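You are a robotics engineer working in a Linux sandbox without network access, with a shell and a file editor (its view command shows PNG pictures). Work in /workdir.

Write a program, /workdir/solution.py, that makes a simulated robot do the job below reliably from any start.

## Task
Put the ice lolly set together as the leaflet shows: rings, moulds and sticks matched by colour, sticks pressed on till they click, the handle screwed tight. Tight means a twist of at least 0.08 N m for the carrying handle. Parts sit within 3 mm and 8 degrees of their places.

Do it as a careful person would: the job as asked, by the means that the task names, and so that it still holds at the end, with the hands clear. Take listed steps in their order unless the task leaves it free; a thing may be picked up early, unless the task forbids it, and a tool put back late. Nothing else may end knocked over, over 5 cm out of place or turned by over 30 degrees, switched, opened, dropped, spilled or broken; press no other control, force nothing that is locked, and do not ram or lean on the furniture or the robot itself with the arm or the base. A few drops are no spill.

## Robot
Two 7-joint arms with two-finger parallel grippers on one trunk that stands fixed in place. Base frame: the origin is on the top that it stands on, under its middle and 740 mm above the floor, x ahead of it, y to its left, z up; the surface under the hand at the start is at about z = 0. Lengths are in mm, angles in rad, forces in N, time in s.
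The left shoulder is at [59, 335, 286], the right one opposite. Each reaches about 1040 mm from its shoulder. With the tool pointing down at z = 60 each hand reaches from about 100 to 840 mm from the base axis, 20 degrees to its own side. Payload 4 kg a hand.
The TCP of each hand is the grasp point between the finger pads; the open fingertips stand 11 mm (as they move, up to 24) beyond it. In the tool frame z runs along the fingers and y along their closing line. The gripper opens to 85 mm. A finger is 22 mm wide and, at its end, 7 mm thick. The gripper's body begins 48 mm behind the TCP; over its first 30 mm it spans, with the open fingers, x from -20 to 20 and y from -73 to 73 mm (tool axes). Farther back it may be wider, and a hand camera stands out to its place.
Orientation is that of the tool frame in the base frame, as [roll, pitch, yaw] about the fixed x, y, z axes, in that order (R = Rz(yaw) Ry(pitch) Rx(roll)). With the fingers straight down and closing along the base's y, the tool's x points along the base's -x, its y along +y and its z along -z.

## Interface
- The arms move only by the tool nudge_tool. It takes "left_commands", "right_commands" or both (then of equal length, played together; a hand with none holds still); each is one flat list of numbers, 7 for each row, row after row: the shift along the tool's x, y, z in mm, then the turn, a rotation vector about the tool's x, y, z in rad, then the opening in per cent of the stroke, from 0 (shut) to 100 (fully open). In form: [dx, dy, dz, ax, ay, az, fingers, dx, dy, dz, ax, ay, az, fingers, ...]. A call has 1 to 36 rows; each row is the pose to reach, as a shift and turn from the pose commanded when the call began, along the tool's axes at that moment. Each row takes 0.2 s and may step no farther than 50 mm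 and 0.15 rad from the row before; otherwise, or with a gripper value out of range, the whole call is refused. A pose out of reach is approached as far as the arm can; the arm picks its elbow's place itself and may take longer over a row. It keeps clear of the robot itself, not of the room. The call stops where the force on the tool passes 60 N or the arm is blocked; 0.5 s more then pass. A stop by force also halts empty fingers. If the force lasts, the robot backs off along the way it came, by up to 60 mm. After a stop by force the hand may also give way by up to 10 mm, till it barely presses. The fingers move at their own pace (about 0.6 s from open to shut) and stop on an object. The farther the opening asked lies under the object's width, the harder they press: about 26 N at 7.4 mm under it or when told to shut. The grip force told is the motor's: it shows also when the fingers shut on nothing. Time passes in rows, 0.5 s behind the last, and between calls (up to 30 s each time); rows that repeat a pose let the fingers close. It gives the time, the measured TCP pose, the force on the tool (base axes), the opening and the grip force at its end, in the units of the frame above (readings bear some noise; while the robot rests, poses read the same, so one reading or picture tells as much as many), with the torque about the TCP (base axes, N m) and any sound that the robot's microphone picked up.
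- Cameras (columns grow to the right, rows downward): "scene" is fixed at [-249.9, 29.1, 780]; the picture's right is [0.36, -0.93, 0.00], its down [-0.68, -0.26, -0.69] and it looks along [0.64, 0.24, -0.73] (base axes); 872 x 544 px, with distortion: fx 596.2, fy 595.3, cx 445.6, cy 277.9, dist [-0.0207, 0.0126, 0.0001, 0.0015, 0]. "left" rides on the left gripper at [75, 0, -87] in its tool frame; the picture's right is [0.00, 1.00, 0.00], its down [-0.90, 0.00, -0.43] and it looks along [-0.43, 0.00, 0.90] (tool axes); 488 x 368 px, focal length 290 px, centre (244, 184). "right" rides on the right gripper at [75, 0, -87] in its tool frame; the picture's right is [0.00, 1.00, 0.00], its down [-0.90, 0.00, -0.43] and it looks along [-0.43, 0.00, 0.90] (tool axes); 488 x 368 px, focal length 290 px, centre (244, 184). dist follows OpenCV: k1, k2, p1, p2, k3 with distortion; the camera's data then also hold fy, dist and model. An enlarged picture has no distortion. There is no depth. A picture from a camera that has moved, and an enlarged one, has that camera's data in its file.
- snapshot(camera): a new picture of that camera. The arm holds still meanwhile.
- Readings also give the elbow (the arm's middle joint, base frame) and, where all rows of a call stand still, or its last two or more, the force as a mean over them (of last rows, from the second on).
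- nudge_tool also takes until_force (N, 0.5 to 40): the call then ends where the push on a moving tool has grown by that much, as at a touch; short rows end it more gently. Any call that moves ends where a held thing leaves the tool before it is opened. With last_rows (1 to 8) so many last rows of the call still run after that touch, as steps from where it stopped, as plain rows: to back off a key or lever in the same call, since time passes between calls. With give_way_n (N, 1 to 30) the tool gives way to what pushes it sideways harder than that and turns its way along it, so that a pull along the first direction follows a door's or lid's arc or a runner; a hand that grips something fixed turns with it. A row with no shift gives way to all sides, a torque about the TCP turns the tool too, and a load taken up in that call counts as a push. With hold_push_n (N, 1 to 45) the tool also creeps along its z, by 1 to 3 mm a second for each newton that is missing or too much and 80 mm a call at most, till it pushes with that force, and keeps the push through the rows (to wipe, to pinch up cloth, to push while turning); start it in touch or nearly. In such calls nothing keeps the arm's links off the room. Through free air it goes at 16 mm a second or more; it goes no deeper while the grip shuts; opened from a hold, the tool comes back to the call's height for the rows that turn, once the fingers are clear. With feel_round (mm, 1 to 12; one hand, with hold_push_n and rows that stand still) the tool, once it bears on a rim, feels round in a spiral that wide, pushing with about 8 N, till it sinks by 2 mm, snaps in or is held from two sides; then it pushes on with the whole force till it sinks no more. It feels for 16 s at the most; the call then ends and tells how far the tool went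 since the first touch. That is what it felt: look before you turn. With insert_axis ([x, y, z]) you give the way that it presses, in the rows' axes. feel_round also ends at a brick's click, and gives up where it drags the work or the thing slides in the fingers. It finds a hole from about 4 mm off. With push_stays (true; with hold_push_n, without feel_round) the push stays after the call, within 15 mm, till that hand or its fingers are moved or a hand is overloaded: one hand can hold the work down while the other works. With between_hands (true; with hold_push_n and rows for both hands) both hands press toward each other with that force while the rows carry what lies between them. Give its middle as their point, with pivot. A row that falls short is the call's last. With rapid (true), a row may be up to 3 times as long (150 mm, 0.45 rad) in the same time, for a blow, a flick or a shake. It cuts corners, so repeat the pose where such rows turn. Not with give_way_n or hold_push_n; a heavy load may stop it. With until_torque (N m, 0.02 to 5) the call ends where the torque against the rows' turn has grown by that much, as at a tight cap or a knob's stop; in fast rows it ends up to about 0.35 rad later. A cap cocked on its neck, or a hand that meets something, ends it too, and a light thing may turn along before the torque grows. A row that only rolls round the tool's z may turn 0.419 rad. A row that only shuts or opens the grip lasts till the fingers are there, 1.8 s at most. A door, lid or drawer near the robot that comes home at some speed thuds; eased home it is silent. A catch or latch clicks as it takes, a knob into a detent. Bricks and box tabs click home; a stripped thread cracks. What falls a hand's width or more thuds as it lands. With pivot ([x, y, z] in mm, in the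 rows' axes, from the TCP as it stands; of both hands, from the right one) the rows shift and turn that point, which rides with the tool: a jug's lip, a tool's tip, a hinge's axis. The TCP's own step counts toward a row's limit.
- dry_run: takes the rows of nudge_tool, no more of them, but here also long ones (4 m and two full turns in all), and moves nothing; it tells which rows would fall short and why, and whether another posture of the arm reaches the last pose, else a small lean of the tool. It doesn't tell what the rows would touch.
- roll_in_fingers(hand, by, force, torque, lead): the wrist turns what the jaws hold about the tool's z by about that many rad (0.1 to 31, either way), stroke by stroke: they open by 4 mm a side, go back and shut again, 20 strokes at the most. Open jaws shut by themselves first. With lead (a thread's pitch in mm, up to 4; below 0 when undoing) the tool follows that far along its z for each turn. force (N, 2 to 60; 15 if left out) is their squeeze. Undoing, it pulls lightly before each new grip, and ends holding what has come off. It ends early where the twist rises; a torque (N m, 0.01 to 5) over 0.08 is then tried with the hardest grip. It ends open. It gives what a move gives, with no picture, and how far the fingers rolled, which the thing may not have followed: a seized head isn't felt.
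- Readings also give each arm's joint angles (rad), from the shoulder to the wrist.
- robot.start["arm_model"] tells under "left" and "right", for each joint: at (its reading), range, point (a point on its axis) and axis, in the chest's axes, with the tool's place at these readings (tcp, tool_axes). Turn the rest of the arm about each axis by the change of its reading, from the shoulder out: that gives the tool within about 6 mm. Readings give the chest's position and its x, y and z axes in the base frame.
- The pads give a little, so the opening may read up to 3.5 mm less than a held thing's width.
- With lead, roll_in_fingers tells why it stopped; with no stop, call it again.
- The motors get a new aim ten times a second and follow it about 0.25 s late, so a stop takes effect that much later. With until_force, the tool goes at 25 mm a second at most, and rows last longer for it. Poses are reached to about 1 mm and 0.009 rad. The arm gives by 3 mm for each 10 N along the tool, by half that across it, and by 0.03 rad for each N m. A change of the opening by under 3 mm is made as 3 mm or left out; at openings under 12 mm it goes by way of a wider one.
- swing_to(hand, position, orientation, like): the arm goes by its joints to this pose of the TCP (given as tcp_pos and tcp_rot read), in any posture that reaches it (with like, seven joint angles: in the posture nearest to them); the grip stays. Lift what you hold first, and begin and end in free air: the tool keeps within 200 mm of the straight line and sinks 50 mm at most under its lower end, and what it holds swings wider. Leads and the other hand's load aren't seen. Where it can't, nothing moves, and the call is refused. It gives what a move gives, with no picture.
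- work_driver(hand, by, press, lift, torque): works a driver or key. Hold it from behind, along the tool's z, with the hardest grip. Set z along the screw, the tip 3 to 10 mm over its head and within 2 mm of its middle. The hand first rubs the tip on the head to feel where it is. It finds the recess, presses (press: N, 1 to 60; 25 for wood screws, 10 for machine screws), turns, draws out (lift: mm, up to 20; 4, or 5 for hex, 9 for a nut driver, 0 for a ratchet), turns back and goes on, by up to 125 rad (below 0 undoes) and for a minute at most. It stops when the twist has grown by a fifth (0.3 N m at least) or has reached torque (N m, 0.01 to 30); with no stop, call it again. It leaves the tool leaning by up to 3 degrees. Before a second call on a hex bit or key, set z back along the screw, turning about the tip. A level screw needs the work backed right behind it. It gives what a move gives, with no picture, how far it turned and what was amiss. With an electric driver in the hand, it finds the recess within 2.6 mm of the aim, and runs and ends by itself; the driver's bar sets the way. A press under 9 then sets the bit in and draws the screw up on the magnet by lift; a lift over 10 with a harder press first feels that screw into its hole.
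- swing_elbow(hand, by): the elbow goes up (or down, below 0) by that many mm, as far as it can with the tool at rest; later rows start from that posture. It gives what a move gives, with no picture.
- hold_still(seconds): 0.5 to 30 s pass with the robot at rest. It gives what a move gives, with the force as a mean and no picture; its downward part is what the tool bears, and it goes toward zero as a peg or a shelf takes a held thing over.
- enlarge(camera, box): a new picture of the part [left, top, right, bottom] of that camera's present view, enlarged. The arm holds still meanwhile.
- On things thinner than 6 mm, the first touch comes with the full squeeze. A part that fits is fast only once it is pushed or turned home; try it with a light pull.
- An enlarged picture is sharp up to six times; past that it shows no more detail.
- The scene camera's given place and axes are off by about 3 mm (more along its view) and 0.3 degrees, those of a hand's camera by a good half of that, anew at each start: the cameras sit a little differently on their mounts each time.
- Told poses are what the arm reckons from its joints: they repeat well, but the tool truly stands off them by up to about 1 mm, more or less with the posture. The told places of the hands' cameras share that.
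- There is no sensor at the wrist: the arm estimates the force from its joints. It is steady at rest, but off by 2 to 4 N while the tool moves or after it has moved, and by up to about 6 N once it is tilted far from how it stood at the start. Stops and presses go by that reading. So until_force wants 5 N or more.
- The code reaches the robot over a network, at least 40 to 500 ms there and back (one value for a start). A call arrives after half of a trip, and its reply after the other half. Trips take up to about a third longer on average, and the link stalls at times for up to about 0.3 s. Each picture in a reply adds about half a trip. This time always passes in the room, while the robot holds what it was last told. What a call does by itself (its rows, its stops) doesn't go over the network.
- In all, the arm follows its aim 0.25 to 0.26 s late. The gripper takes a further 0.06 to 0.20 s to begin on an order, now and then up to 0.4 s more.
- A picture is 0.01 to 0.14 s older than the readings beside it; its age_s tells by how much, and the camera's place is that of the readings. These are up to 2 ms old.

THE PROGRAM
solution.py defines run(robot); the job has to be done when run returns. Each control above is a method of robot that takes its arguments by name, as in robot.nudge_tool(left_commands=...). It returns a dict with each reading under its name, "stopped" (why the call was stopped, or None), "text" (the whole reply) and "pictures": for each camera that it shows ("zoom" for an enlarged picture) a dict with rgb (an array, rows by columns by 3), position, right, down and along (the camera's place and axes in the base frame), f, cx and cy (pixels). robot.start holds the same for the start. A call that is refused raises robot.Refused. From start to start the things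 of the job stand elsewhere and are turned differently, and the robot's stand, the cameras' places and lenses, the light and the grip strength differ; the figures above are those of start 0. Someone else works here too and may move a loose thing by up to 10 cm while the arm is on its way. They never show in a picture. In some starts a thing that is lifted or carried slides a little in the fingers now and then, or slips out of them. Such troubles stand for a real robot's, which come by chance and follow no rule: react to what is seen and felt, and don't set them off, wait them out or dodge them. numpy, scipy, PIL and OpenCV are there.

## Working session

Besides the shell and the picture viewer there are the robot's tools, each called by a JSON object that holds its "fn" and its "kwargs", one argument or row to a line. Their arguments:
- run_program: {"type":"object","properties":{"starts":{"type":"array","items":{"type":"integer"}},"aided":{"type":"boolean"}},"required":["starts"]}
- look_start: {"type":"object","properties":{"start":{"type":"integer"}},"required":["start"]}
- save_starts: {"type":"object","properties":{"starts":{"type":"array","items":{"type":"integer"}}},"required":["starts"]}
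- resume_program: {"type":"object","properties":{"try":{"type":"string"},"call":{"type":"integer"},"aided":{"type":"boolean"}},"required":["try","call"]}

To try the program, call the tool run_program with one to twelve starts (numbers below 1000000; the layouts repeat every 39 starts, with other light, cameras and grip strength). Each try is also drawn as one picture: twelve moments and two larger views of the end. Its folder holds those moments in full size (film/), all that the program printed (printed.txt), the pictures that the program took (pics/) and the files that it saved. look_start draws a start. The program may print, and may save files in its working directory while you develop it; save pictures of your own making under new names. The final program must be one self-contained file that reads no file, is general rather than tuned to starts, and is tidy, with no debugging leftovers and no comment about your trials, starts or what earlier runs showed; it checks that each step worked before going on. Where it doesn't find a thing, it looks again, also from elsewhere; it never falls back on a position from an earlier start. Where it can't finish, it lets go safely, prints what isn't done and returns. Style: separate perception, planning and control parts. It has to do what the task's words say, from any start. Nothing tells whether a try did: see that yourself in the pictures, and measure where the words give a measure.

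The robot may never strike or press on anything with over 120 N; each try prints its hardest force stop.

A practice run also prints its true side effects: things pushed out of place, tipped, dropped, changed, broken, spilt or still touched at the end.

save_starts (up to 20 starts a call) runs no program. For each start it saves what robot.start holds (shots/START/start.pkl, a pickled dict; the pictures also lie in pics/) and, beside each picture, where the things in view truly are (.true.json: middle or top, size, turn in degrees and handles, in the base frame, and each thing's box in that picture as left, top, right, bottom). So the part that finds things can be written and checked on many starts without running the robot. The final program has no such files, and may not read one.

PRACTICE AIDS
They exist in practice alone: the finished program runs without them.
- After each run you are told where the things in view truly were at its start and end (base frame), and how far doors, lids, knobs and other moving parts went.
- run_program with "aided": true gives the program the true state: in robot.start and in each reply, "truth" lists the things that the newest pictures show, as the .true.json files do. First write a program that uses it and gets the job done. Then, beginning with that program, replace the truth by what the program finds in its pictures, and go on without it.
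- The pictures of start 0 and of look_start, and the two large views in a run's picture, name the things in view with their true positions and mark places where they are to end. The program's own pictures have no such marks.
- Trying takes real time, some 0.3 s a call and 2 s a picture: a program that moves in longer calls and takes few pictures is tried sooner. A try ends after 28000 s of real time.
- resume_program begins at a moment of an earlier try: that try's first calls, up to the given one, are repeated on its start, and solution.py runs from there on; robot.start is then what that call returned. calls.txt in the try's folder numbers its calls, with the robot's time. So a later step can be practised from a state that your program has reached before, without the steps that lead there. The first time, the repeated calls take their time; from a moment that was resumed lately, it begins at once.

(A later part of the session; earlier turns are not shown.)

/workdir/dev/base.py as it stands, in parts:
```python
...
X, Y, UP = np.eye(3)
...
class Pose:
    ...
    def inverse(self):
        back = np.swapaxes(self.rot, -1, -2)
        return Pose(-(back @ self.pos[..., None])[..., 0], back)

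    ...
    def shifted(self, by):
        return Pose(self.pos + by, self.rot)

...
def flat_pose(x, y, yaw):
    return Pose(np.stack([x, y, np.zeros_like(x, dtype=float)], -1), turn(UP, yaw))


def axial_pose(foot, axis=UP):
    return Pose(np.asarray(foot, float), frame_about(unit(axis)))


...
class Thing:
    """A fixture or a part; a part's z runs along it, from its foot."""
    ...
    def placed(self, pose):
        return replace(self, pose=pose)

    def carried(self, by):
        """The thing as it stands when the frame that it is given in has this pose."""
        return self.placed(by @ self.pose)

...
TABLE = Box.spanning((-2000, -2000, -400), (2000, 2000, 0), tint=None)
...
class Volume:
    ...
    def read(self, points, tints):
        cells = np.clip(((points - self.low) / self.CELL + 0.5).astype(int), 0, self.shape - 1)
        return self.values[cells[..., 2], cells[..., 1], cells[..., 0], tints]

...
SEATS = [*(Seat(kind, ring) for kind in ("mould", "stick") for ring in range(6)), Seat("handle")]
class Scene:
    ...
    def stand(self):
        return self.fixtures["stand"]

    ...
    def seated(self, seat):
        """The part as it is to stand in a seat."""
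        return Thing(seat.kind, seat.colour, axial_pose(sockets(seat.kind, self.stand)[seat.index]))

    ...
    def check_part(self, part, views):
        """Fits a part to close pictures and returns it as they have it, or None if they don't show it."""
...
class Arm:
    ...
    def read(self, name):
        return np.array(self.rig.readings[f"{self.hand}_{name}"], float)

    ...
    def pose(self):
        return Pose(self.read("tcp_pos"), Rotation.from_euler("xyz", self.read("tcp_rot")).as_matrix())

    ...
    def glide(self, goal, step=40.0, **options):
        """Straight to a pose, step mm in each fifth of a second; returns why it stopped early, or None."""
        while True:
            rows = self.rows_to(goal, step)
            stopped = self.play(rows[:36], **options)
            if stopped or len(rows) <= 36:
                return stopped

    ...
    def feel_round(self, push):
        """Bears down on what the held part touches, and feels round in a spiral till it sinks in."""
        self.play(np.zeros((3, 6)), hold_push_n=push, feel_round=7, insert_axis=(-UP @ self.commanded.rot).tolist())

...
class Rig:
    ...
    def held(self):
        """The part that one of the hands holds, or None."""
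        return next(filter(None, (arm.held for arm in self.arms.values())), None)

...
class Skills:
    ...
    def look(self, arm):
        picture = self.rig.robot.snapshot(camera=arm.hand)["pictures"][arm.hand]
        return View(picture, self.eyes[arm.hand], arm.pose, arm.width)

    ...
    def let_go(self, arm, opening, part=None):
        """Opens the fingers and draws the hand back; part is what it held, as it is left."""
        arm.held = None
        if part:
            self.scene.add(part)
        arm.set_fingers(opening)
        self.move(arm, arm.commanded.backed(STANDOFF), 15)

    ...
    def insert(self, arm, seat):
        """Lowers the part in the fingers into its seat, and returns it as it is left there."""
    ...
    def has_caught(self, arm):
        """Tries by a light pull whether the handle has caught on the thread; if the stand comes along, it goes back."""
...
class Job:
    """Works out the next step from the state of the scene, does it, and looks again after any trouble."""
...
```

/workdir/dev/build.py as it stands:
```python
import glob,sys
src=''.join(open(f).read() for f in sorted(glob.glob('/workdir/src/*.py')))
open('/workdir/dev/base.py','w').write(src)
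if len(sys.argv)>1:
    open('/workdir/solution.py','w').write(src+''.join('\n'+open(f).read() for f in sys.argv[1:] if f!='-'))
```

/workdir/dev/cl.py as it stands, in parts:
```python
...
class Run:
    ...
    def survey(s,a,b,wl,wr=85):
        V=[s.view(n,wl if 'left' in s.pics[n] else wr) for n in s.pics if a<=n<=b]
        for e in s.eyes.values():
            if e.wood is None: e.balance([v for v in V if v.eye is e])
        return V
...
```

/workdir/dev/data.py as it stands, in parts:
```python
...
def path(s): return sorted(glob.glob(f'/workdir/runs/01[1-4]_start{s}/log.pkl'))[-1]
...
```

```bash
cd /workdir && export OMP_NUM_THREADS=1 OPENBLAS_NUM_THREADS=1 && cat dev/cl.py | head -50; ls runs/035_start8666/pics | head -24
```

```text
"""views of a clean run, from its pics folder"""
import sys,glob,os,json; sys.path.insert(0,'/workdir/dev')
import numpy as np,cv2
from base import *
np.set_printoptions(suppress=True,linewidth=200,precision=2)
CAM=Pose(np.array([75,0,-87.]),Rotation.from_matrix(np.array([[0,1,0],[-0.90,0,-0.43],[-0.43,0,0.90]]).T).as_matrix())
class Run:
    def __init__(s,name):
        s.dir=glob.glob(f'/workdir/runs/*{name}')[0]
        snaps=[int(l.split()[0]) for l in open(s.dir+'/calls.txt') if 'snapshot' in l]
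        pics=sorted((p for p in glob.glob(s.dir+'/pics/*.png') if not os.path.basename(p).startswith('000')),key=lambda p:int(os.path.basename(p).split('_')[0]))
        s.pics=dict(zip(snaps,pics)); s.eyes={h:Eye() for h in HANDS}
    def view(s,n,width):
        p=s.pics[n]; d=json.load(open(p[:-4]+'.json')); d['rgb']=cv2.imread(p)[...,::-1]
        h='left' if 'left' in p else 'right'
        cam=Pose(np.array(d['position']),Rotation.from_matrix(np.column_stack([d[k] for k in('right','down','along')])).as_matrix())
        t=cam@CAM.inverse(); v=View(d,s.eyes[h],t,width); v.tool=t; v.hand=h; return v
    def survey(s,a,b,wl,wr=85):
        V=[s.view(n,wl if 'left' in s.pics[n] else wr) for n in s.pics if a<=n<=b]
        for e in s.eyes.values():
            if e.wood is None: e.balance([v for v in V if v.eye is e])
        return V
def new_scene(): return Scene([Turned(axial_pose((59,y,0)),COLUMN,None) for y in (335,-335)])
def show(p): return f'{p.name} foot{p.pose.pos.round()} ax{p.axis.round(2)} tilt{np.degrees(np.arccos(p.axis[2])):.0f} s{p.support:.2f}'
def draw(view,things,colours=((255,255,0),(0,255,255),(255,0,255))):
    im=np.ascontiguousarray(view.rgb[...,::-1].astype(np.uint8))
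    for t,c in zip(things,colours):
        for s in t.solids:
            for u in view.project(s.outline(view.camera.pos)[0]): cv2.circle(im,tuple(np.round(u).astype(int).tolist()),0,c,1)
    return im
000_left.json
000_left.png
000_right.json
000_right.png
000_scene.json
000_scene.png
007_left.json
007_left.png
010_left.json
010_left.png
012_left.json
012_left.png
015_left.json
015_left.png
017_left.json
017_left.png
021_left.json
021_left.png
023_left.json
023_left.png
028_right.json
028_right.png
030_right.json
030_right.png
```

```bash
cd /workdir && export OMP_NUM_THREADS=1 OPENBLAS_NUM_THREADS=1 && python3 dev/build.py && python3 - <<'E'
import sys; sys.path.insert(0,'dev')
from cl import *
r=Run('035_start8666'); ks=sorted(r.pics)[:16]; print([(k,os.path.basename(r.pics[k])) for k in ks])
r.survey(0,ks[14],85); print({h:e.wood for h,e in r.eyes.items()})
E
```

```text
[(6, '007_left.png'), (8, '010_left.png'), (10, '012_left.png'), (12, '015_left.png'), (14, '017_left.png'), (17, '021_left.png'), (19, '023_left.png'), (22, '028_right.png'), (24, '030_right.png'), (26, '033_right.png'), (28, '035_right.png'), (31, '039_right.png'), (34, '043_right.png'), (36, '045_right.png'), (39, '049_right.png'), (42, '053_right.png')]
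{'left': (0.014423489570617676, -0.5740799903869629), 'right': (0.02798055112361908, -0.5600337982177734)}
```

```bash
cd /workdir && cat > dev/p_caught.py <<'E'

np.set_printoptions(suppress=True,precision=2,linewidth=200)
def run(robot):
    job=Job(robot); rig=job.rig; arm=rig.arms['right']; arm.opening=0.0; sk=job.skills; sc=job.scene
    sk.eyes['right'].wood=(0.028,-0.56); sk.eyes['left'].wood=(0.0144,-0.574)
    def truth():
        r=robot.snapshot(camera='right')
        T={t['name']:t for t in r['truth']}
        if 'lolly stand' not in T: T={t['name']:t for t in robot.snapshot(camera='scene')['truth']}
        print('   sunk %.1f truth'%(z0-arm.pose.pos[2]),[(t['centre'],t.get('tilt'),t.get('yaw')) for t in (T['carrying handle'],T['lolly stand'])],arm.read('contact_force'))
        return T
    y=arm.pose.rot[:,1]; z0=arm.pose.pos[2]; p=arm.commanded
    T=truth(); st=T['lolly stand']
    sc.surroundings=[TABLE]
    sc.fixtures['stand']=Thing('stand','pale',flat_pose(st['centre'][0]+0.,st['centre'][1]+0.,np.radians(st['yaw'])))
    sc.parts=[sc.seated(s) for s in SEATS[:-1]]
    arm.held=Thing('handle','pale',axial_pose(np.array(T['carrying handle']['centre'])-66*UP)).carried(arm.pose.inverse()); arm.first_width=arm.width
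    arm.glide(p.shifted(5*UP),3)
    for off in ((-2,1.5,0),(0,3,0),(3,0,0),(-3,0,0),(0,-4,0)):
        print('OFF',off); c=-6*y+off
        arm.glide(p.shifted(5*UP+c),3)
        arm.glide(p.shifted(c-(12.5+0.75*7)*UP),1.5,until_force=7); print('   touch %.1f'%(z0-arm.pose.pos[2]))
        if z0-arm.pose.pos[2]<5.5:
            arm.feel_round(7)
        truth()
        caught=sk.has_caught(arm); print('CAUGHT',caught,'held support',arm.held.support,'slides',arm.slides); truth()
        if caught: break
    part=sc.seated(SEATS[-1]); part=part.placed(part.pose.shifted(5*UP))
    sk.let_go(arm,50,part); truth()
    print('found',sc.check_part(part,[sk.look(arm)]) is not None, sc.stand.pose.pos)
E
python3 dev/build.py dev/p_caught.py
```

```text
(no output)
```

{"fn": "resume_program", "kwargs": {
  "try": "035_start8666",
  "call": 537,
  "aided": true
}}

```text
start 8666: the program ran to its end; ended at 1363 s after 28 calls; force stops 0; side effects: none; picture: runs/039_start8666/film.png
truly, at the start (base frame, mm): lolly stand middle [388.0, 320.0, 22.0], turned -135.0 degrees; lolly mould middle [530.0, 431.0, 47.0], turned -135.0 degrees; lolly mould middle [531.0, 531.0, 47.0], turned -135.0 degrees; lolly mould middle [579.0, 381.0, 47.0], turned -135.0 degrees; lolly mould middle [385.0, 514.0, 17.0], turned -119.0 degrees; lolly mould middle [630.0, 432.0, 47.0], turned -135.0 degrees; lolly mould middle [581.0, 481.0, 47.0], turned -135.0 degrees; lolly stick middle [169.0, 170.0, 57.0], turned 48.0 degrees; lolly stick middle [248.0, 31.0, 31.0], turned -51.0 degrees; lolly stick middle [317.0, 237.0, 17.0], turned 73.0 degrees; lolly stick middle [445.0, 106.0, 23.0], turned -22.0 degrees; lolly stick middle [282.0, 329.0, 23.0], turned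 -48.0 degrees; lolly stick middle [201.0, 90.0, 31.0], turned -86.0 degrees; carrying handle middle [179.0, 1.0, 13.0], turned -134.0 degrees; lolly leaflet middle [591.0, 88.0, 133.0], turned -137.0 degrees; stick board middle [237.0, 138.0, 30.0], turned -135.0 degrees
truly, at the end (base frame, mm): lolly stand middle [385.0, 322.0, 22.0], turned -132.0 degrees; lolly mould middle [346.0, 277.0, 49.0], turned 169.0 degrees; lolly mould middle [404.0, 265.0, 49.0], turned 168.0 degrees; lolly mould middle [444.0, 310.0, 49.0], turned -176.0 degrees; lolly mould middle [426.0, 367.0, 49.0], turned 92.0 degrees; lolly mould middle [367.0, 379.0, 49.0], turned -19.0 degrees; lolly mould middle [327.0, 334.0, 49.0], turned -161.0 degrees; lolly stick middle [346.0, 277.0, 82.0], turned -76.0 degrees; lolly stick middle [367.0, 379.0, 82.0], turned 113.0 degrees; lolly stick middle [444.0, 310.0, 82.0], turned -80.0 degrees; lolly stick middle [426.0, 367.0, 82.0], turned -173.0 degrees; lolly stick middle [404.0, 265.0, 82.0], turned -158.0 degrees; lolly stick middle [327.0, 334.0, 82.0], turned 62.0 degrees; carrying handle middle [385.0, 322.0, 101.0], turned -6.0 degrees; stick board middle [237.0, 138.0, 30.0], turned -135.0 degrees; lolly leaflet middle [591.0, 88.0, 133.0], turned -137.0 degrees
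   sunk 0.0 truth [([381.0, 321.0, 110.0], 0, -6.0), ([388.0, 320.0, 22.0], 0, -135.0)] [-0.5  1.8  4.7]
OFF (-2, 1.5, 0)
   touch -0.1
   sunk 8.9 truth [([387.0, 320.0, 101.0], 0, -7.0), ([387.0, 320.0, 22.0], 0, -134.0)] [-0.1  1.1  2.5]
CAUGHT False held support 0.875 slides 0
   sunk -21.4 truth [([387.0, 320.0, 131.0], 0, -7.0), ([386.0, 320.0, 22.0], 0, -134.0)] [0.2 0.7 0. ]
OFF (0, 3, 0)
   touch 0.0
   sunk 8.9 truth [([385.0, 321.0, 101.0], 0, -6.0), ([385.0, 321.0, 22.0], 0, -133.0)] [-0.2  1.   2.2]
CAUGHT False held support 0.8245915463096217 slides 0
   sunk -20.7 truth [([385.0, 321.0, 131.0], 0, -6.0), ([384.0, 321.0, 22.0], 0, -133.0)] [0.9 1.4 0.9]
OFF (3, 0, 0)
   touch 0.0
   sunk 9.3 truth [([385.0, 322.0, 101.0], 0, -6.0), ([385.0, 322.0, 22.0], 0, -132.0)] [-0.8  2.7  2.9]
CAUGHT True held support 0.8260181627775494 slides 0
   sunk 9.3 truth [([385.0, 322.0, 101.0], 0, -6.0), ([385.0, 322.0, 22.0], 0, -132.0)] [-0.4  1.4  1.1]
   sunk -43.3 truth [([385.0, 322.0, 101.0], 0, -6.0), ([385.0, 322.0, 22.0], 0, -132.0)] [0.5 2.1 2.6]
found True [384.96 322.69   0.41]
```

```bash
cd /workdir && export OMP_NUM_THREADS=1 OPENBLAS_NUM_THREADS=1 && ls runs/039_start8666/pics/*.png && cat runs/039_start8666/calls.txt | tail -32 | cut -c1-110
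```

```text
runs/039_start8666/pics/590_right.png
runs/039_start8666/pics/595_right.png
runs/039_start8666/pics/597_right.png
runs/039_start8666/pics/598_right.png
runs/039_start8666/pics/602_right.png
runs/039_start8666/pics/604_right.png
runs/039_start8666/pics/605_right.png
runs/039_start8666/pics/609_right.png
runs/039_start8666/pics/611_right.png
runs/039_start8666/pics/613_right.png
runs/039_start8666/pics/617_right.png
runs/039_start8666/pics/618_right.png
534 1288.9 s snapshot
535 1290.4 s nudge_tool
536 1291.7 s nudge_tool
537 1295.7 s nudge_tool
538 1295.8 s snapshot
539 1297.0 s nudge_tool
540 1298.1 s nudge_tool
541 1300.3 s nudge_tool
542 1306.4 s nudge_tool
543 1306.6 s snapshot
544 1309.5 s nudge_tool
545 1309.7 s snapshot
546 1311.7 s snapshot
547 1313.7 s nudge_tool
548 1316.0 s nudge_tool
549 1327.1 s nudge_tool
550 1327.3 s snapshot
551 1330.2 s nudge_tool
552 1330.4 s snapshot
553 1332.5 s snapshot
554 1334.4 s nudge_tool
555 1336.8 s nudge_tool
556 1348.8 s nudge_tool
557 1348.9 s snapshot
558 1351.7 s nudge_tool
559 1351.8 s snapshot
560 1359.0 s nudge_tool
561 1359.2 s snapshot
562 1360.6 s nudge_tool
563 1362.9 s nudge_tool
564 1363.1 s snapshot
565 1363.3 s snapshot
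```

```bash
cd /workdir && python3 dev/build.py - && awk 'length>120' solution.py; python3 /tmp/unused.py; tail -5 solution.py; grep -n "truth\|open(\|imwrite\|pickle" solution.py; wc -l solution.py; cp solution.py /tmp/solution_040.py; rm -rf /tmp/src_040; cp -r src /tmp/src_040
```

```text
local __init__ values
local __init__ values
local __init__ values
def run(robot):
    job = Job(robot)
    job.work()
    job.finish()
    print("Not done: " + "; ".join(job.missing()) if job.missing() else "The set is put together.")
2492 solution.py
```

```bash
cd /workdir && python3 -c "
import cv2,numpy as np
ims=[cv2.imread(f'runs/039_start8666/pics/{n}_right.png') for n in (597,604,611)]
cv2.imwrite('v/a.png',np.hstack(ims))"; cat /tmp/unused.py | head -40
```

```text
import ast,re,collections
src=open('/workdir/dev/base.py').read()
t=ast.parse(src)
loads=collections.Counter()
for n in ast.walk(t):
    if isinstance(n,ast.Name) and isinstance(n.ctx,ast.Load): loads[n.id]+=1
    if isinstance(n,ast.Attribute) and isinstance(n.ctx,ast.Load): loads[n.attr]+=1
defs=set()
for n in ast.walk(t):
    if isinstance(n,(ast.FunctionDef,ast.ClassDef)): defs.add((n.name,n.lineno))
    if isinstance(n,ast.Name) and isinstance(n.ctx,ast.Store): defs.add((n.id,n.lineno))
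    if isinstance(n,ast.Attribute) and isinstance(n.ctx,ast.Store): defs.add((n.attr,n.lineno))
    if isinstance(n,(ast.Import,ast.ImportFrom)):
        for a in n.names: defs.add(((a.asname or a.name).split('.')[0],n.lineno))
for d,l in sorted(defs,key=lambda x:x[1]):
    if not loads[d] and not d.startswith('_'): print('unused',d,l)
# per-function unused args / locals
for f in ast.walk(t):
    if isinstance(f,ast.FunctionDef):
        used={n.id for n in ast.walk(f) if isinstance(n,ast.Name) and isinstance(n.ctx,ast.Load)}
        for a in f.args.args:
            if a.arg not in used and a.arg not in('self','cls'): print('arg',f.name,a.arg)
        for n in ast.walk(f):
            if isinstance(n,ast.Name) and isinstance(n.ctx,ast.Store) and n.id not in used and n.id!='_': print('local',f.name,n.id)
```

View /workdir/v/a.png

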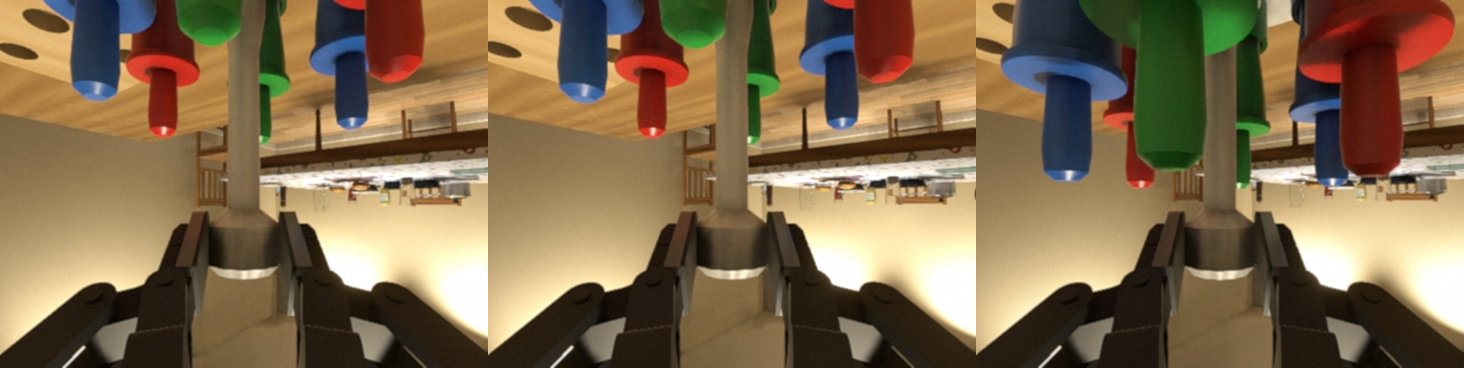

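```bash
cd /workdir && grep -n "values\b" solution.py | grep -v "values()" | head; python3 -c "print([n%39 for n in (8705,8111,8444,8555,9123,9234,9345,9678,9789,10007,11113,12345)])"
```

```text
549:        """The image's values at points (N, K, 3); 0 outside it."""
698:        self.values = np.zeros((*self.shape[[2, 1, 0]], len(TINTS)), np.float32)
701:        self.seen = np.full(self.values.shape[:3], 0.5, np.float32)
702:        for layer, (values, seen) in enumerate(zip(self.values, self.seen)):
705:                values += tints * weight[..., None]
707:            values /= seen[..., None]
727:        return self.values[cells[..., 2], cells[..., 1], cells[..., 0], tints]
772:    layer = cache(lambda z, tint: np.pad(volume.values[z, ..., tint], border, "edge"))
812:    places = volume.places(volume.values[..., TINTS.index(colour)] > 0.4)
991:    bare = (np.abs(volume.values[0]).sum(-1) < 0.3) & (volume.seen[0] > 1)
[8, 38, 20, 14, 36, 30, 24, 6, 0, 23, 37, 21]
```

{"fn": "run_program", "kwargs": {
  "starts": [8705,8111,8444,8555,9123,9234,9345,9678],
  "aided": false
}}

```text
start 8705: the program ran to its end; ended at 1187 s after 568 calls; force stops 0; side effects: none; picture: runs/040_start8705/film.png
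truly, at the start (base frame, mm): lolly stand middle [387.0, 320.0, 22.0], turned -135.0 degrees; lolly mould middle [530.0, 431.0, 47.0], turned -135.0 degrees; lolly mould middle [531.0, 531.0, 47.0], turned -135.0 degrees; lolly mould middle [579.0, 381.0, 47.0], turned -135.0 degrees; lolly mould middle [385.0, 514.0, 17.0], turned -119.0 degrees; lolly mould middle [630.0, 432.0, 47.0], turned -135.0 degrees; lolly mould middle [581.0, 482.0, 47.0], turned -135.0 degrees; lolly stick middle [169.0, 170.0, 57.0], turned 48.0 degrees; lolly stick middle [248.0, 31.0, 31.0], turned -51.0 degrees; lolly stick middle [317.0, 237.0, 17.0], turned 73.0 degrees; lolly stick middle [445.0, 106.0, 23.0], turned -22.0 degrees; lolly stick middle [282.0, 329.0, 23.0], turned -48.0 degrees; lolly stick middle [201.0, 90.0, 31.0], turned -86.0 degrees; carrying handle middle [179.0, 1.0, 13.0], turned -134.0 degrees; lolly leaflet middle [591.0, 88.0, 133.0], turned -137.0 degrees; stick board middle [237.0, 138.0, 30.0], turned -135.0 degrees
truly, at the end (base frame, mm): lolly stand middle [388.0, 320.0, 22.0], turned -135.0 degrees; lolly mould middle [346.0, 277.0, 49.0], turned -105.0 degrees; lolly mould middle [404.0, 262.0, 49.0], turned -136.0 degrees; lolly mould middle [331.0, 336.0, 49.0], turned 45.0 degrees; lolly mould middle [431.0, 361.0, 49.0], turned 75.0 degrees; lolly mould middle [373.0, 378.0, 49.0], turned 165.0 degrees; lolly mould middle [446.0, 304.0, 49.0], turned 165.0 degrees; lolly stick middle [346.0, 277.0, 82.0], turned -36.0 degrees; lolly stick middle [404.0, 262.0, 82.0], turned 175.0 degrees; lolly stick middle [446.0, 304.0, 82.0], turned 123.0 degrees; lolly stick middle [431.0, 361.0, 82.0], turned -33.0 degrees; lolly stick middle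 [373.0, 378.0, 82.0], turned -87.0 degrees; lolly stick middle [331.0, 336.0, 82.0], turned -20.0 degrees; carrying handle middle [388.0, 320.0, 96.0], turned -66.0 degrees
Trouble: the blue mould has slid in the fingers
Trouble: the blue mould has slid in the fingers
The handle is tight at a twist of 0.48 N m.
The set is put together.

start 8111: the program ran to its end; ended at 1224 s after 531 calls; force stops 0; side effects: none; picture: runs/040_start8111/film.png
truly, at the start (base frame, mm): lolly stand middle [318.0, 313.0, 22.0], turned -38.0 degrees; lolly mould middle [494.0, 395.0, 47.0], turned -135.0 degrees; lolly mould middle [496.0, 496.0, 47.0], turned -135.0 degrees; lolly mould middle [544.0, 346.0, 47.0], turned -135.0 degrees; lolly mould middle [393.0, 478.0, 39.0], turned -66.0 degrees; lolly mould middle [595.0, 397.0, 47.0], turned -135.0 degrees; lolly mould middle [545.0, 446.0, 47.0], turned -135.0 degrees; lolly stick middle [152.0, 152.0, 59.0], turned -135.0 degrees; lolly stick middle [229.0, 25.0, 31.0], turned -29.0 degrees; lolly stick middle [251.0, 152.0, 59.0], turned -135.0 degrees; lolly stick middle [368.0, 60.0, 23.0], turned -12.0 degrees; lolly stick middle [216.0, 222.0, 58.0], turned -27.0 degrees; lolly stick middle [202.0, 102.0, 59.0], turned -135.0 degrees; carrying handle middle [132.0, 87.0, 21.0], turned 21.0 degrees; lolly leaflet middle [586.0, 76.0, 133.0], turned -136.0 degrees; stick board middle [202.0, 102.0, 30.0], turned -135.0 degrees
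truly, at the end (base frame, mm): lolly stand middle [318.0, 313.0, 22.0], turned -38.0 degrees; lolly mould middle [364.0, 276.0, 49.0], turned -165.0 degrees; lolly mould middle [373.0, 335.0, 49.0], turned -179.0 degrees; lolly mould middle [327.0, 372.0, 49.0], turned 178.0 degrees; lolly mould middle [271.0, 351.0, 49.0], turned -100.0 degrees; lolly mould middle [263.0, 291.0, 49.0], turned -105.0 degrees; lolly mould middle [309.0, 253.0, 49.0], turned -150.0 degrees; lolly stick middle [364.0, 276.0, 82.0], turned 15.0 degrees; lolly stick middle [263.0, 291.0, 82.0], turned -86.0 degrees; lolly stick middle [309.0, 253.0, 82.0], turned -135.0 degrees; lolly stick middle [271.0, 351.0, 82.0], turned -78.0 degrees; lolly stick middle [373.0, 335.0, 82.0], turned -37.0 degrees; lolly stick middle [327.0, 372.0, 82.0], turned -135.0 degrees; carrying handle middle [318.0, 313.0, 96.0], turned -69.0 degrees
The handle is tight at a twist of 0.70 N m.
The set is put together.

start 8444: the program ran to its end; ended at 928 s after 500 calls; force stops 0; side effects: none; picture: runs/040_start8444/film.png
truly, at the start (base frame, mm): lolly stand middle [345.0, 230.0, 22.0], turned -130.0 degrees; lolly mould middle [459.0, 360.0, 47.0], turned -135.0 degrees; lolly mould middle [460.0, 460.0, 47.0], turned -135.0 degrees; lolly mould middle [508.0, 310.0, 47.0], turned -135.0 degrees; lolly mould middle [364.0, 451.0, 39.0], turned -23.0 degrees; lolly mould middle [559.0, 361.0, 47.0], turned -135.0 degrees; lolly mould middle [510.0, 411.0, 47.0], turned -135.0 degrees; lolly stick middle [117.0, 117.0, 59.0], turned -135.0 degrees; lolly stick middle [216.0, 18.0, 59.0], turned -135.0 degrees; lolly stick middle [216.0, 117.0, 59.0], turned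 -135.0 degrees; lolly stick middle [265.0, 67.0, 59.0], turned -135.0 degrees; lolly stick middle [123.0, 249.0, 23.0], turned -150.0 degrees; lolly stick middle [166.0, 67.0, 59.0], turned -135.0 degrees; carrying handle middle [107.0, 46.0, 22.0], turned 133.0 degrees; lolly leaflet middle [600.0, 136.0, 133.0], turned -127.0 degrees; stick board middle [166.0, 67.0, 30.0], turned -135.0 degrees
truly, at the end (base frame, mm): lolly stand middle [345.0, 230.0, 22.0], turned -130.0 degrees; lolly mould middle [307.0, 184.0, 49.0], turned -135.0 degrees; lolly mould middle [325.0, 286.0, 49.0], turned 164.0 degrees; lolly mould middle [404.0, 219.0, 49.0], turned -134.0 degrees; lolly mould middle [384.0, 275.0, 49.0], turned -39.0 degrees; lolly mould middle [365.0, 173.0, 49.0], turned 165.0 degrees; lolly mould middle [286.0, 241.0, 49.0], turned 59.0 degrees; lolly stick middle [384.0, 275.0, 82.0], turned -30.0 degrees; lolly stick middle [365.0, 173.0, 82.0], turned -120.0 degrees; lolly stick middle [404.0, 219.0, 82.0], turned -179.0 degrees; lolly stick middle [307.0, 184.0, 82.0], turned -149.0 degrees; lolly stick middle [325.0, 286.0, 82.0], turned 13.0 degrees; lolly stick middle [286.0, 241.0, 82.0], turned -105.0 degrees; carrying handle middle [345.0, 230.0, 96.0], turned -114.0 degrees
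The handle is tight at a twist of 0.33 N m.
The set is put together.

start 8555: the program ran to its end; ended at 897 s after 494 calls; force stops 0; side effects: none; picture: runs/040_start8555/film.png
truly, at the start (base frame, mm): lolly stand middle [334.0, 300.0, 22.0], turned -159.0 degrees; lolly mould middle [496.0, 399.0, 47.0], turned -137.0 degrees; lolly mould middle [501.0, 499.0, 47.0], turned -137.0 degrees; lolly mould middle [544.0, 348.0, 47.0], turned -137.0 degrees; lolly mould middle [448.0, 450.0, 47.0], turned -137.0 degrees; lolly mould middle [597.0, 397.0, 47.0], turned -137.0 degrees; lolly mould middle [549.0, 448.0, 47.0], turned -137.0 degrees; lolly stick middle [152.0, 152.0, 59.0], turned -135.0 degrees; lolly stick middle [251.0, 53.0, 59.0], turned -135.0 degrees; lolly stick middle [251.0, 152.0, 59.0], turned -135.0 degrees; lolly stick middle [411.0, 165.0, 23.0], turned 101.0 degrees; lolly stick middle [202.0, 201.0, 59.0], turned -135.0 degrees; lolly stick middle [202.0, 102.0, 59.0], turned -135.0 degrees; carrying handle middle [188.0, 41.0, 22.0], turned 24.0 degrees; mould board middle [522.0, 424.0, 12.0], turned -137.0 degrees; lolly leaflet middle [593.0, 82.0, 133.0], turned -132.0 degrees
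truly, at the end (base frame, mm): lolly stand middle [336.0, 302.0, 22.0], turned -158.0 degrees; lolly mould middle [392.0, 325.0, 49.0], turned -166.0 degrees; lolly mould middle [327.0, 243.0, 49.0], turned 164.0 degrees; lolly mould middle [383.0, 266.0, 49.0], turned 179.0 degrees; lolly mould middle [281.0, 281.0, 49.0], turned 179.0 degrees; lolly mould middle [290.0, 340.0, 49.0], turned -91.0 degrees; lolly stick middle [281.0, 281.0, 82.0], turned -180.0 degrees; lolly stick middle [345.0, 362.0, 82.0], turned -120.0 degrees; lolly stick middle [290.0, 340.0, 82.0], turned -60.0 degrees; lolly stick middle [392.0, 325.0, 82.0], turned 42.0 degrees; lolly stick middle [327.0, 243.0, 82.0], turned -149.0 degrees; lolly stick middle [383.0, 266.0, 82.0], turned -120.0 degrees; carrying handle middle [336.0, 302.0, 96.0], turned 52.0 degrees
The handle is tight at a twist of 0.45 N m.
The set is put together.

start 9123: the program ran to its end; ended at 1278 s after 609 calls; force stops 0; side effects: none; picture: runs/040_start9123/film.png
truly, at the start (base frame, mm): lolly stand middle [362.0, 222.0, 22.0], turned -130.0 degrees; lolly mould middle [459.0, 360.0, 47.0], turned -135.0 degrees; lolly mould middle [392.0, 478.0, 39.0], turned 93.0 degrees; lolly mould middle [508.0, 310.0, 47.0], turned -135.0 degrees; lolly mould middle [409.0, 409.0, 47.0], turned -135.0 degrees; lolly mould middle [559.0, 361.0, 47.0], turned -135.0 degrees; lolly mould middle [510.0, 411.0, 47.0], turned -135.0 degrees; lolly stick middle [117.0, 117.0, 59.0], turned -135.0 degrees; lolly stick middle [216.0, 18.0, 59.0], turned -135.0 degrees; lolly stick middle [267.0, 174.0, 23.0], turned 47.0 degrees; lolly stick middle [265.0, 67.0, 59.0], turned -135.0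 degrees; lolly stick middle [182.0, 286.0, 23.0], turned 19.0 degrees; lolly stick middle [166.0, 67.0, 59.0], turned -135.0 degrees; carrying handle middle [99.0, 50.0, 22.0], turned 147.0 degrees; lolly leaflet middle [481.0, -17.0, 133.0], turned -134.0 degrees; stick board middle [166.0, 67.0, 30.0], turned -135.0 degrees
truly, at the end (base frame, mm): lolly stand middle [357.0, 216.0, 22.0], turned -119.0 degrees; lolly mould middle [327.0, 163.0, 49.0], turned 176.0 degrees; lolly mould middle [326.0, 268.0, 49.0], turned 102.0 degrees; lolly mould middle [416.0, 217.0, 49.0], turned -153.0 degrees; lolly mould middle [385.0, 269.0, 49.0], turned -169.0 degrees; lolly mould middle [387.0, 164.0, 49.0], turned -154.0 degrees; lolly mould middle [297.0, 215.0, 49.0], turned -124.0 degrees; lolly stick middle [327.0, 163.0, 82.0], turned -153.0 degrees; lolly stick middle [387.0, 164.0, 82.0], turned -168.0 degrees; lolly stick middle [297.0, 215.0, 82.0], turned -172.0 degrees; lolly stick middle [385.0, 269.0, 82.0], turned -109.0 degrees; lolly stick middle [326.0, 268.0, 82.0], turned -83.0 degrees; lolly stick middle [416.0, 217.0, 82.0], turned -167.0 degrees; carrying handle middle [357.0, 216.0, 96.0], turned 170.0 degrees
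Trouble: the handle isn't where it was put
The handle is tight at a twist of 0.42 N m.
The set is put together.

start 9234: the program ran to its end; ended at 1117 s after 562 calls; force stops 0; side effects: none; picture: runs/040_start9234/film.png
truly, at the start (base frame, mm): lolly stand middle [352.0, 355.0, 22.0], turned -135.0 degrees; lolly mould middle [494.0, 466.0, 47.0], turned -135.0 degrees; lolly mould middle [496.0, 566.0, 47.0], turned -135.0 degrees; lolly mould middle [476.0, 355.0, 17.0], turned -43.0 degrees; lolly mould middle [393.0, 491.0, 39.0], turned -65.0 degrees; lolly mould middle [595.0, 467.0, 47.0], turned -135.0 degrees; lolly mould middle [545.0, 517.0, 47.0], turned -135.0 degrees; lolly stick middle [152.0, 223.0, 59.0], turned -135.0 degrees; lolly stick middle [251.0, 124.0, 59.0], turned -135.0 degrees; lolly stick middle [285.0, 261.0, 23.0], turned 56.0 degrees; lolly stick middle [348.0, 250.0, 23.0], turned 8.0 degrees; lolly stick middle [211.0, 334.0, 23.0], turned 77.0 degrees; lolly stick middle [202.0, 173.0, 59.0], turned -135.0 degrees; carrying handle middle [156.0, 91.0, 22.0], turned -41.0 degrees; mould board middle [520.0, 491.0, 12.0], turned -135.0 degrees; lolly leaflet middle [551.0, 114.0, 133.0], turned -136.0 degrees
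truly, at the end (base frame, mm): lolly stand middle [353.0, 355.0, 22.0], turned -135.0 degrees; lolly mould middle [396.0, 396.0, 49.0], turned -120.0 degrees; lolly mould middle [369.0, 296.0, 49.0], turned 150.0 degrees; lolly mould middle [296.0, 371.0, 49.0], turned 57.0 degrees; lolly mould middle [311.0, 312.0, 49.0], turned -89.0 degrees; lolly mould middle [338.0, 413.0, 49.0], turned 147.0 degrees; lolly mould middle [411.0, 339.0, 49.0], turned 180.0 degrees; lolly stick middle [311.0, 312.0, 82.0], turned 179.0 degrees; lolly stick middle [369.0, 296.0, 82.0], turned -61.0 degrees; lolly stick middle [296.0, 371.0, 82.0], turned 175.0 degrees; lolly stick middle [396.0, 396.0, 82.0], turned -64.0 degrees; lolly stick middle [338.0, 413.0, 82.0], turned 116.0 degrees; lolly stick middle [411.0, 339.0, 82.0], turned -75.0 degrees; carrying handle middle [353.0, 355.0, 96.0], turned -96.0 degrees
The handle is tight at a twist of 0.49 N m.
The set is put together.

start 9345: the program ran to its end; ended at 1174 s after 578 calls; force stops 0; side effects: none; picture: runs/040_start9345/film.png
truly, at the start (base frame, mm): lolly stand middle [314.0, 296.0, 22.0], turned 142.0 degrees; lolly mould middle [494.0, 395.0, 47.0], turned -135.0 degrees; lolly mould middle [496.0, 496.0, 47.0], turned -135.0 degrees; lolly mould middle [544.0, 346.0, 47.0], turned -135.0 degrees; lolly mould middle [373.0, 439.0, 39.0], turned 99.0 degrees; lolly mould middle [595.0, 397.0, 47.0], turned -135.0 degrees; lolly mould middle [545.0, 446.0, 47.0], turned -135.0 degrees; lolly stick middle [152.0, 152.0, 59.0], turned -135.0 degrees; lolly stick middle [251.0, 53.0, 59.0], turned -135.0 degrees; lolly stick middle [251.0, 152.0, 59.0], turned -135.0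 degrees; lolly stick middle [406.0, 248.0, 23.0], turned 48.0 degrees; lolly stick middle [202.0, 201.0, 59.0], turned -135.0 degrees; lolly stick middle [202.0, 102.0, 59.0], turned -135.0 degrees; carrying handle middle [183.0, 34.0, 22.0], turned -55.0 degrees; lolly leaflet middle [555.0, 75.0, 133.0], turned -135.0 degrees; stick board middle [202.0, 102.0, 30.0], turned -135.0 degrees
truly, at the end (base frame, mm): lolly stand middle [313.0, 295.0, 22.0], turned 139.0 degrees; lolly mould middle [359.0, 256.0, 49.0], turned 177.0 degrees; lolly mould middle [370.0, 315.0, 49.0], turned -168.0 degrees; lolly mould middle [325.0, 355.0, 49.0], turned -168.0 degrees; lolly mould middle [268.0, 335.0, 49.0], turned 133.0 degrees; lolly mould middle [256.0, 275.0, 49.0], turned -107.0 degrees; lolly mould middle [302.0, 236.0, 49.0], turned -168.0 degrees; lolly stick middle [359.0, 256.0, 82.0], turned 162.0 degrees; lolly stick middle [370.0, 315.0, 82.0], turned -93.0 degrees; lolly stick middle [302.0, 236.0, 82.0], turned -153.0 degrees; lolly stick middle [268.0, 335.0, 82.0], turned -111.0 degrees; lolly stick middle [256.0, 275.0, 82.0], turned -152.0 degrees; lolly stick middle [325.0, 355.0, 82.0], turned -138.0 degrees; carrying handle middle [313.0, 295.0, 96.0], turned 115.0 degrees
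Trouble: the red stick isn't between the fingers
The handle is tight at a twist of 0.30 N m.
The set is put together.

start 9678: the program ran to its end; ended at 1655 s after 662 calls; force stops 0; side effects: none; picture: runs/040_start9678/film.png
truly, at the start (base frame, mm): lolly stand middle [395.0, 260.0, 22.0], turned 126.0 degrees; lolly mould middle [494.0, 395.0, 47.0], turned -135.0 degrees; lolly mould middle [496.0, 496.0, 47.0], turned -135.0 degrees; lolly mould middle [544.0, 346.0, 47.0], turned -135.0 degrees; lolly mould middle [360.0, 449.0, 39.0], turned 145.0 degrees; lolly mould middle [595.0, 397.0, 47.0], turned -135.0 degrees; lolly mould middle [545.0, 446.0, 47.0], turned -135.0 degrees; lolly stick middle [152.0, 152.0, 59.0], turned -135.0 degrees; lolly stick middle [243.0, 24.0, 57.0], turned 26.0 degrees; lolly stick middle [260.0, 251.0, 18.0], turned -19.0 degrees; lolly stick middle [301.0, 102.0, 59.0], turned -135.0 degrees; lolly stick middle [102.0, 239.0, 23.0], turned -157.0 degrees; lolly stick middle [202.0, 102.0, 59.0], turned -135.0 degrees; carrying handle middle [136.0, 111.0, 21.0], turned 134.0 degrees; lolly leaflet middle [517.0, 48.0, 133.0], turned -133.0 degrees; mould board middle [520.0, 421.0, 12.0], turned -135.0 degrees
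truly, at the end (base frame, mm): lolly stand middle [393.0, 260.0, 22.0], turned 126.0 degrees; lolly mould middle [427.0, 211.0, 49.0], turned -135.0 degrees; lolly mould middle [452.0, 266.0, 49.0], turned -179.0 degrees; lolly mould middle [417.0, 315.0, 49.0], turned -121.0 degrees; lolly mould middle [359.0, 309.0, 49.0], turned 129.0 degrees; lolly mould middle [334.0, 254.0, 49.0], turned -121.0 degrees; lolly mould middle [368.0, 206.0, 49.0], turned 150.0 degrees; lolly stick middle [359.0, 309.0, 82.0], turned 121.0 degrees; lolly stick middle [452.0, 266.0, 82.0], turned 94.0 degrees; lolly stick middle [368.0, 206.0, 82.0], turned -130.0 degrees; lolly stick middle [427.0, 211.0, 82.0], turned -120.0 degrees; lolly stick middle [334.0, 254.0, 82.0], turned 9.0 degrees; lolly stick middle [417.0, 315.0, 82.0], turned -121.0 degrees; carrying handle middle [393.0, 260.0, 96.0], turned 156.0 degrees
Trouble: the green stick isn't where it was
Trouble: the handle slipped out of the fingers
The handle is tight at a twist of 0.66 N m.
The set is put together.
```

```bash
cd /workdir && cat /tmp/m4.py && python3 /tmp/m4.py 040 && tail -110 runs/040_start9123/calls.txt | awk '{printf "%s:%s:%s ", $1,$2,$4} END{print ""}'
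```

```text
import sys,glob,os,cv2,numpy as np
ims=[]
for run in sorted(glob.glob(f'/workdir/runs/{sys.argv[1]}*')):
    f=sorted(glob.glob(run+'/film/*.png'))[-1]; im=cv2.imread(f)
    hsv=cv2.cvtColor(im,cv2.COLOR_BGR2HSV)
    m=((hsv[...,0]>45)&(hsv[...,0]<85)&(hsv[...,1]>150)&(hsv[...,2]>35)).astype(np.float32)
    m=cv2.GaussianBlur(cv2.erode(m,np.ones((3,3))),(0,0),18); y,x=np.unravel_index(m.argmax(),m.shape)
    c=cv2.resize(cv2.getRectSubPix(im,(110,110),(float(x),float(y))),(380,380),interpolation=cv2.INTER_CUBIC)
    c=np.clip(255*(c/255.)**0.7,0,255).astype(np.uint8)
    cv2.putText(c,os.path.basename(run),(5,18),0,0.6,(0,255,255),2); ims.append(c)
print(im.shape)
while len(ims)%4: ims.append(np.zeros_like(ims[0]))
cv2.imwrite('/workdir/v/b.png',np.vstack([np.hstack(ims[i:i+4]) for i in range(0,len(ims),4)]))
(400, 640, 3)
498:1104.6:nudge_tool 499:1105.4:nudge_tool 500:1106.2:nudge_tool 501:1107.1:nudge_tool 502:1108.6:nudge_tool 503:1110.2:nudge_tool 504:1111.8:nudge_tool 505:1113.4:nudge_tool 506:1115.0:nudge_tool 507:1116.6:nudge_tool 508:1118.2:nudge_tool 509:1119.8:nudge_tool 510:1120.9:nudge_tool 511:1123.6:nudge_tool 512:1124.4:nudge_tool 513:1125.6:nudge_tool 514:1127.2:nudge_tool 515:1128.9:nudge_tool 516:1130.5:nudge_tool 517:1132.1:nudge_tool 518:1133.7:nudge_tool 519:1135.3:nudge_tool 520:1136.9:nudge_tool 521:1138.1:nudge_tool 522:1140.9:nudge_tool 523:1141.7:nudge_tool 524:1142.7:nudge_tool 525:1144.3:nudge_tool 526:1145.9:nudge_tool 527:1147.5:nudge_tool 528:1148.9:nudge_tool 529:1150.5:nudge_tool 530:1152.2:nudge_tool 531:1153.8:nudge_tool 532:1155.4:nudge_tool 533:1156.4:nudge_tool 534:1159.3:nudge_tool 535:1160.1:nudge_tool 536:1161.3:nudge_tool 537:1163.0:nudge_tool 538:1164.6:nudge_tool 539:1166.3:nudge_tool 540:1167.9:nudge_tool 541:1169.5:nudge_tool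 542:1171.1:nudge_tool 543:1172.7:nudge_tool 544:1174.0:nudge_tool 545:1176.8:nudge_tool 546:1177.6:nudge_tool 547:1178.8:nudge_tool 548:1180.5:nudge_tool 549:1182.1:nudge_tool 550:1183.7:nudge_tool 551:1185.3:nudge_tool 552:1186.9:nudge_tool 553:1188.5:nudge_tool 554:1190.1:nudge_tool 555:1191.1:nudge_tool 556:1194.0:nudge_tool 557:1194.8:nudge_tool 558:1196.5:nudge_tool 559:1198.2:nudge_tool 560:1199.8:nudge_tool 561:1201.4:nudge_tool 562:1203.0:nudge_tool 563:1204.6:nudge_tool 564:1206.2:nudge_tool 565:1207.8:nudge_tool 566:1209.0:nudge_tool 567:1211.9:nudge_tool 568:1212.7:nudge_tool 569:1213.9:nudge_tool 570:1215.5:nudge_tool 571:1217.2:nudge_tool 572:1218.8:nudge_tool 573:1220.4:nudge_tool 574:1222.0:nudge_tool 575:1223.6:nudge_tool 576:1225.2:nudge_tool 577:1226.2:nudge_tool 578:1229.2:nudge_tool 579:1230.0:nudge_tool 580:1231.0:nudge_tool 581:1232.6:nudge_tool 582:1234.2:nudge_tool 583:1235.8:nudge_tool 584:1237.4:nudge_tool 585:1239.0:nudge_tool 586:1240.7:nudge_tool 587:1242.3:nudge_tool 588:1243.5:nudge_tool 589:1246.4:nudge_tool 590:1247.2:nudge_tool 591:1248.4:nudge_tool 592:1250.0:nudge_tool 593:1251.6:nudge_tool 594:1253.2:nudge_tool 595:1254.8:nudge_tool 596:1256.5:nudge_tool 597:1258.1:nudge_tool 598:1259.7:nudge_tool 599:1261.1:nudge_tool 600:1262.3:nudge_tool 601:1265.3:nudge_tool 602:1266.1:nudge_tool 603:1266.9:nudge_tool 604:1269.1:nudge_tool 605:1272.0:swing_to 606:1274.8:swing_to 607:1277.6:swing_to 
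```

View /workdir/v/b.png

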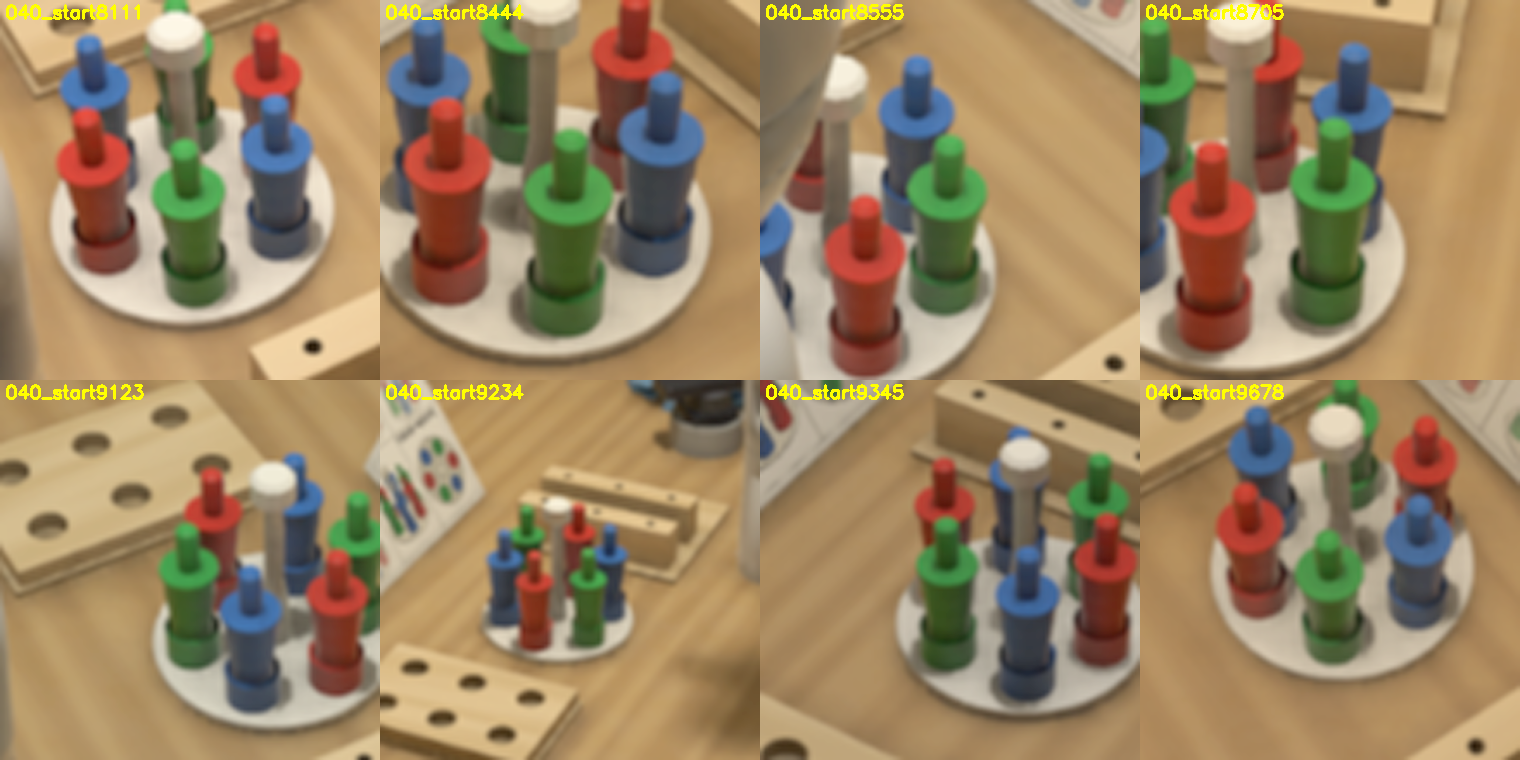

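```bash
cd /workdir && sed -n 385,500p runs/040_start9123/calls.txt | awk '{printf "%s:%s:%s ", $1,$2,substr($4,1,5)} END{print ""}'; cat /tmp/m3.py
```

```text
385:814.7:swing 386:815.7:nudge 387:818.3:swing 388:820.8:swing 389:820.9:snaps 390:821.1:dry_r 391:824.4:nudge 392:824.5:snaps 393:824.8:dry_r 394:827.2:nudge 395:828.5:nudge 396:831.5:nudge 397:832.7:nudge 398:832.8:snaps 399:836.2:swing 400:841.1:swing 401:841.2:snaps 402:846.2:nudge 403:852.8:nudge 404:854.0:nudge 405:856.3:nudge 406:856.4:snaps 407:858.2:nudge 408:862.1:swing 409:864.4:swing 410:866.7:swing 411:866.8:snaps 412:867.0:dry_r 413:870.3:nudge 414:870.4:snaps 415:870.6:dry_r 416:873.0:nudge 417:874.6:nudge 418:877.6:nudge 419:878.8:nudge 420:879.0:snaps 421:886.3:swing 422:891.0:swing 423:892.5:swing 424:892.6:snaps 425:897.2:nudge 426:897.3:snaps 427:899.1:nudge 428:900.3:nudge 429:904.1:nudge 430:905.1:nudge 431:906.2:nudge 432:908.5:nudge 433:926.3:nudge 434:928.2:nudge 435:930.4:nudge 436:930.5:snaps 437:934.2:swing 438:937.0:swing 439:943.4:swing 440:943.5:snaps 441:947.0:swing 442:947.1:snaps 443:949.5:swing 444:949.7:snaps 445:952.5:swing 446:952.6:snaps 447:954.6:swing 448:954.7:snaps 449:958.2:swing 450:958.3:snaps 451:962.2:swing 452:962.3:snaps 453:964.3:swing 454:964.4:snaps 455:968.9:swing 456:969.0:snaps 457:980.2:swing 458:980.3:snaps 459:997.5:swing 460:997.6:snaps 461:1002.7:swing 462:1007.7:swing 463:1013.2:swing 464:1013.3:snaps 465:1017.2:swing 466:1017.3:snaps 467:1021.8:swing 468:1021.9:snaps 469:1024.8:swing 470:1024.9:snaps 471:1029.3:swing 472:1029.4:snaps 473:1034.8:swing 474:1034.9:snaps 475:1037.2:swing 476:1039.3:swing 477:1039.4:snaps 478:1046.5:swing 479:1046.6:snaps 480:1050.3:swing 481:1050.5:snaps 482:1085.2:swing 483:1086.2:nudge 484:1088.6:swing 485:1091.0:swing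 486:1091.2:snaps 487:1091.7:dry_r 488:1094.9:nudge 489:1095.0:snaps 490:1095.9:dry_r 491:1098.3:nudge 492:1099.5:nudge 493:1100.6:nudge 494:1101.4:nudge 495:1102.2:nudge 496:1103.0:nudge 497:1103.8:nudge 498:1104.6:nudge 499:1105.4:nudge 500:1106.2:nudge 
import sys,glob,os,cv2,numpy as np
run=glob.glob(f'/workdir/runs/*{sys.argv[1]}')[0]
snaps=[int(l.split()[0]) for l in open(run+'/calls.txt') if 'snapshot' in l]
pics=sorted((p for p in glob.glob(run+'/pics/*.png') if not os.path.basename(p).startswith('000')),key=lambda p:int(os.path.basename(p).split('_')[0]))
print(len(snaps),len(pics))
m=dict(zip(snaps,pics))
ims=[]
for n in map(int,sys.argv[2:]):
    k=snaps[n] if n<0 else next(s for s in snaps if s>=n)
    im=cv2.imread(m[k]); cv2.putText(im,f'{k} {os.path.basename(m[k])}',(5,18),0,0.55,(0,255,255),2); ims.append(im)
while len(ims)%3: ims.append(np.zeros_like(ims[0]))
cv2.imwrite('/workdir/v/a.png',np.vstack([np.hstack(ims[i:i+3]) for i in range(0,len(ims),3)]))
```

```bash
cd /workdir && python3 /tmp/m3.py 040_start9123 420 424 426 436 486 489
```

```text
134 134
```

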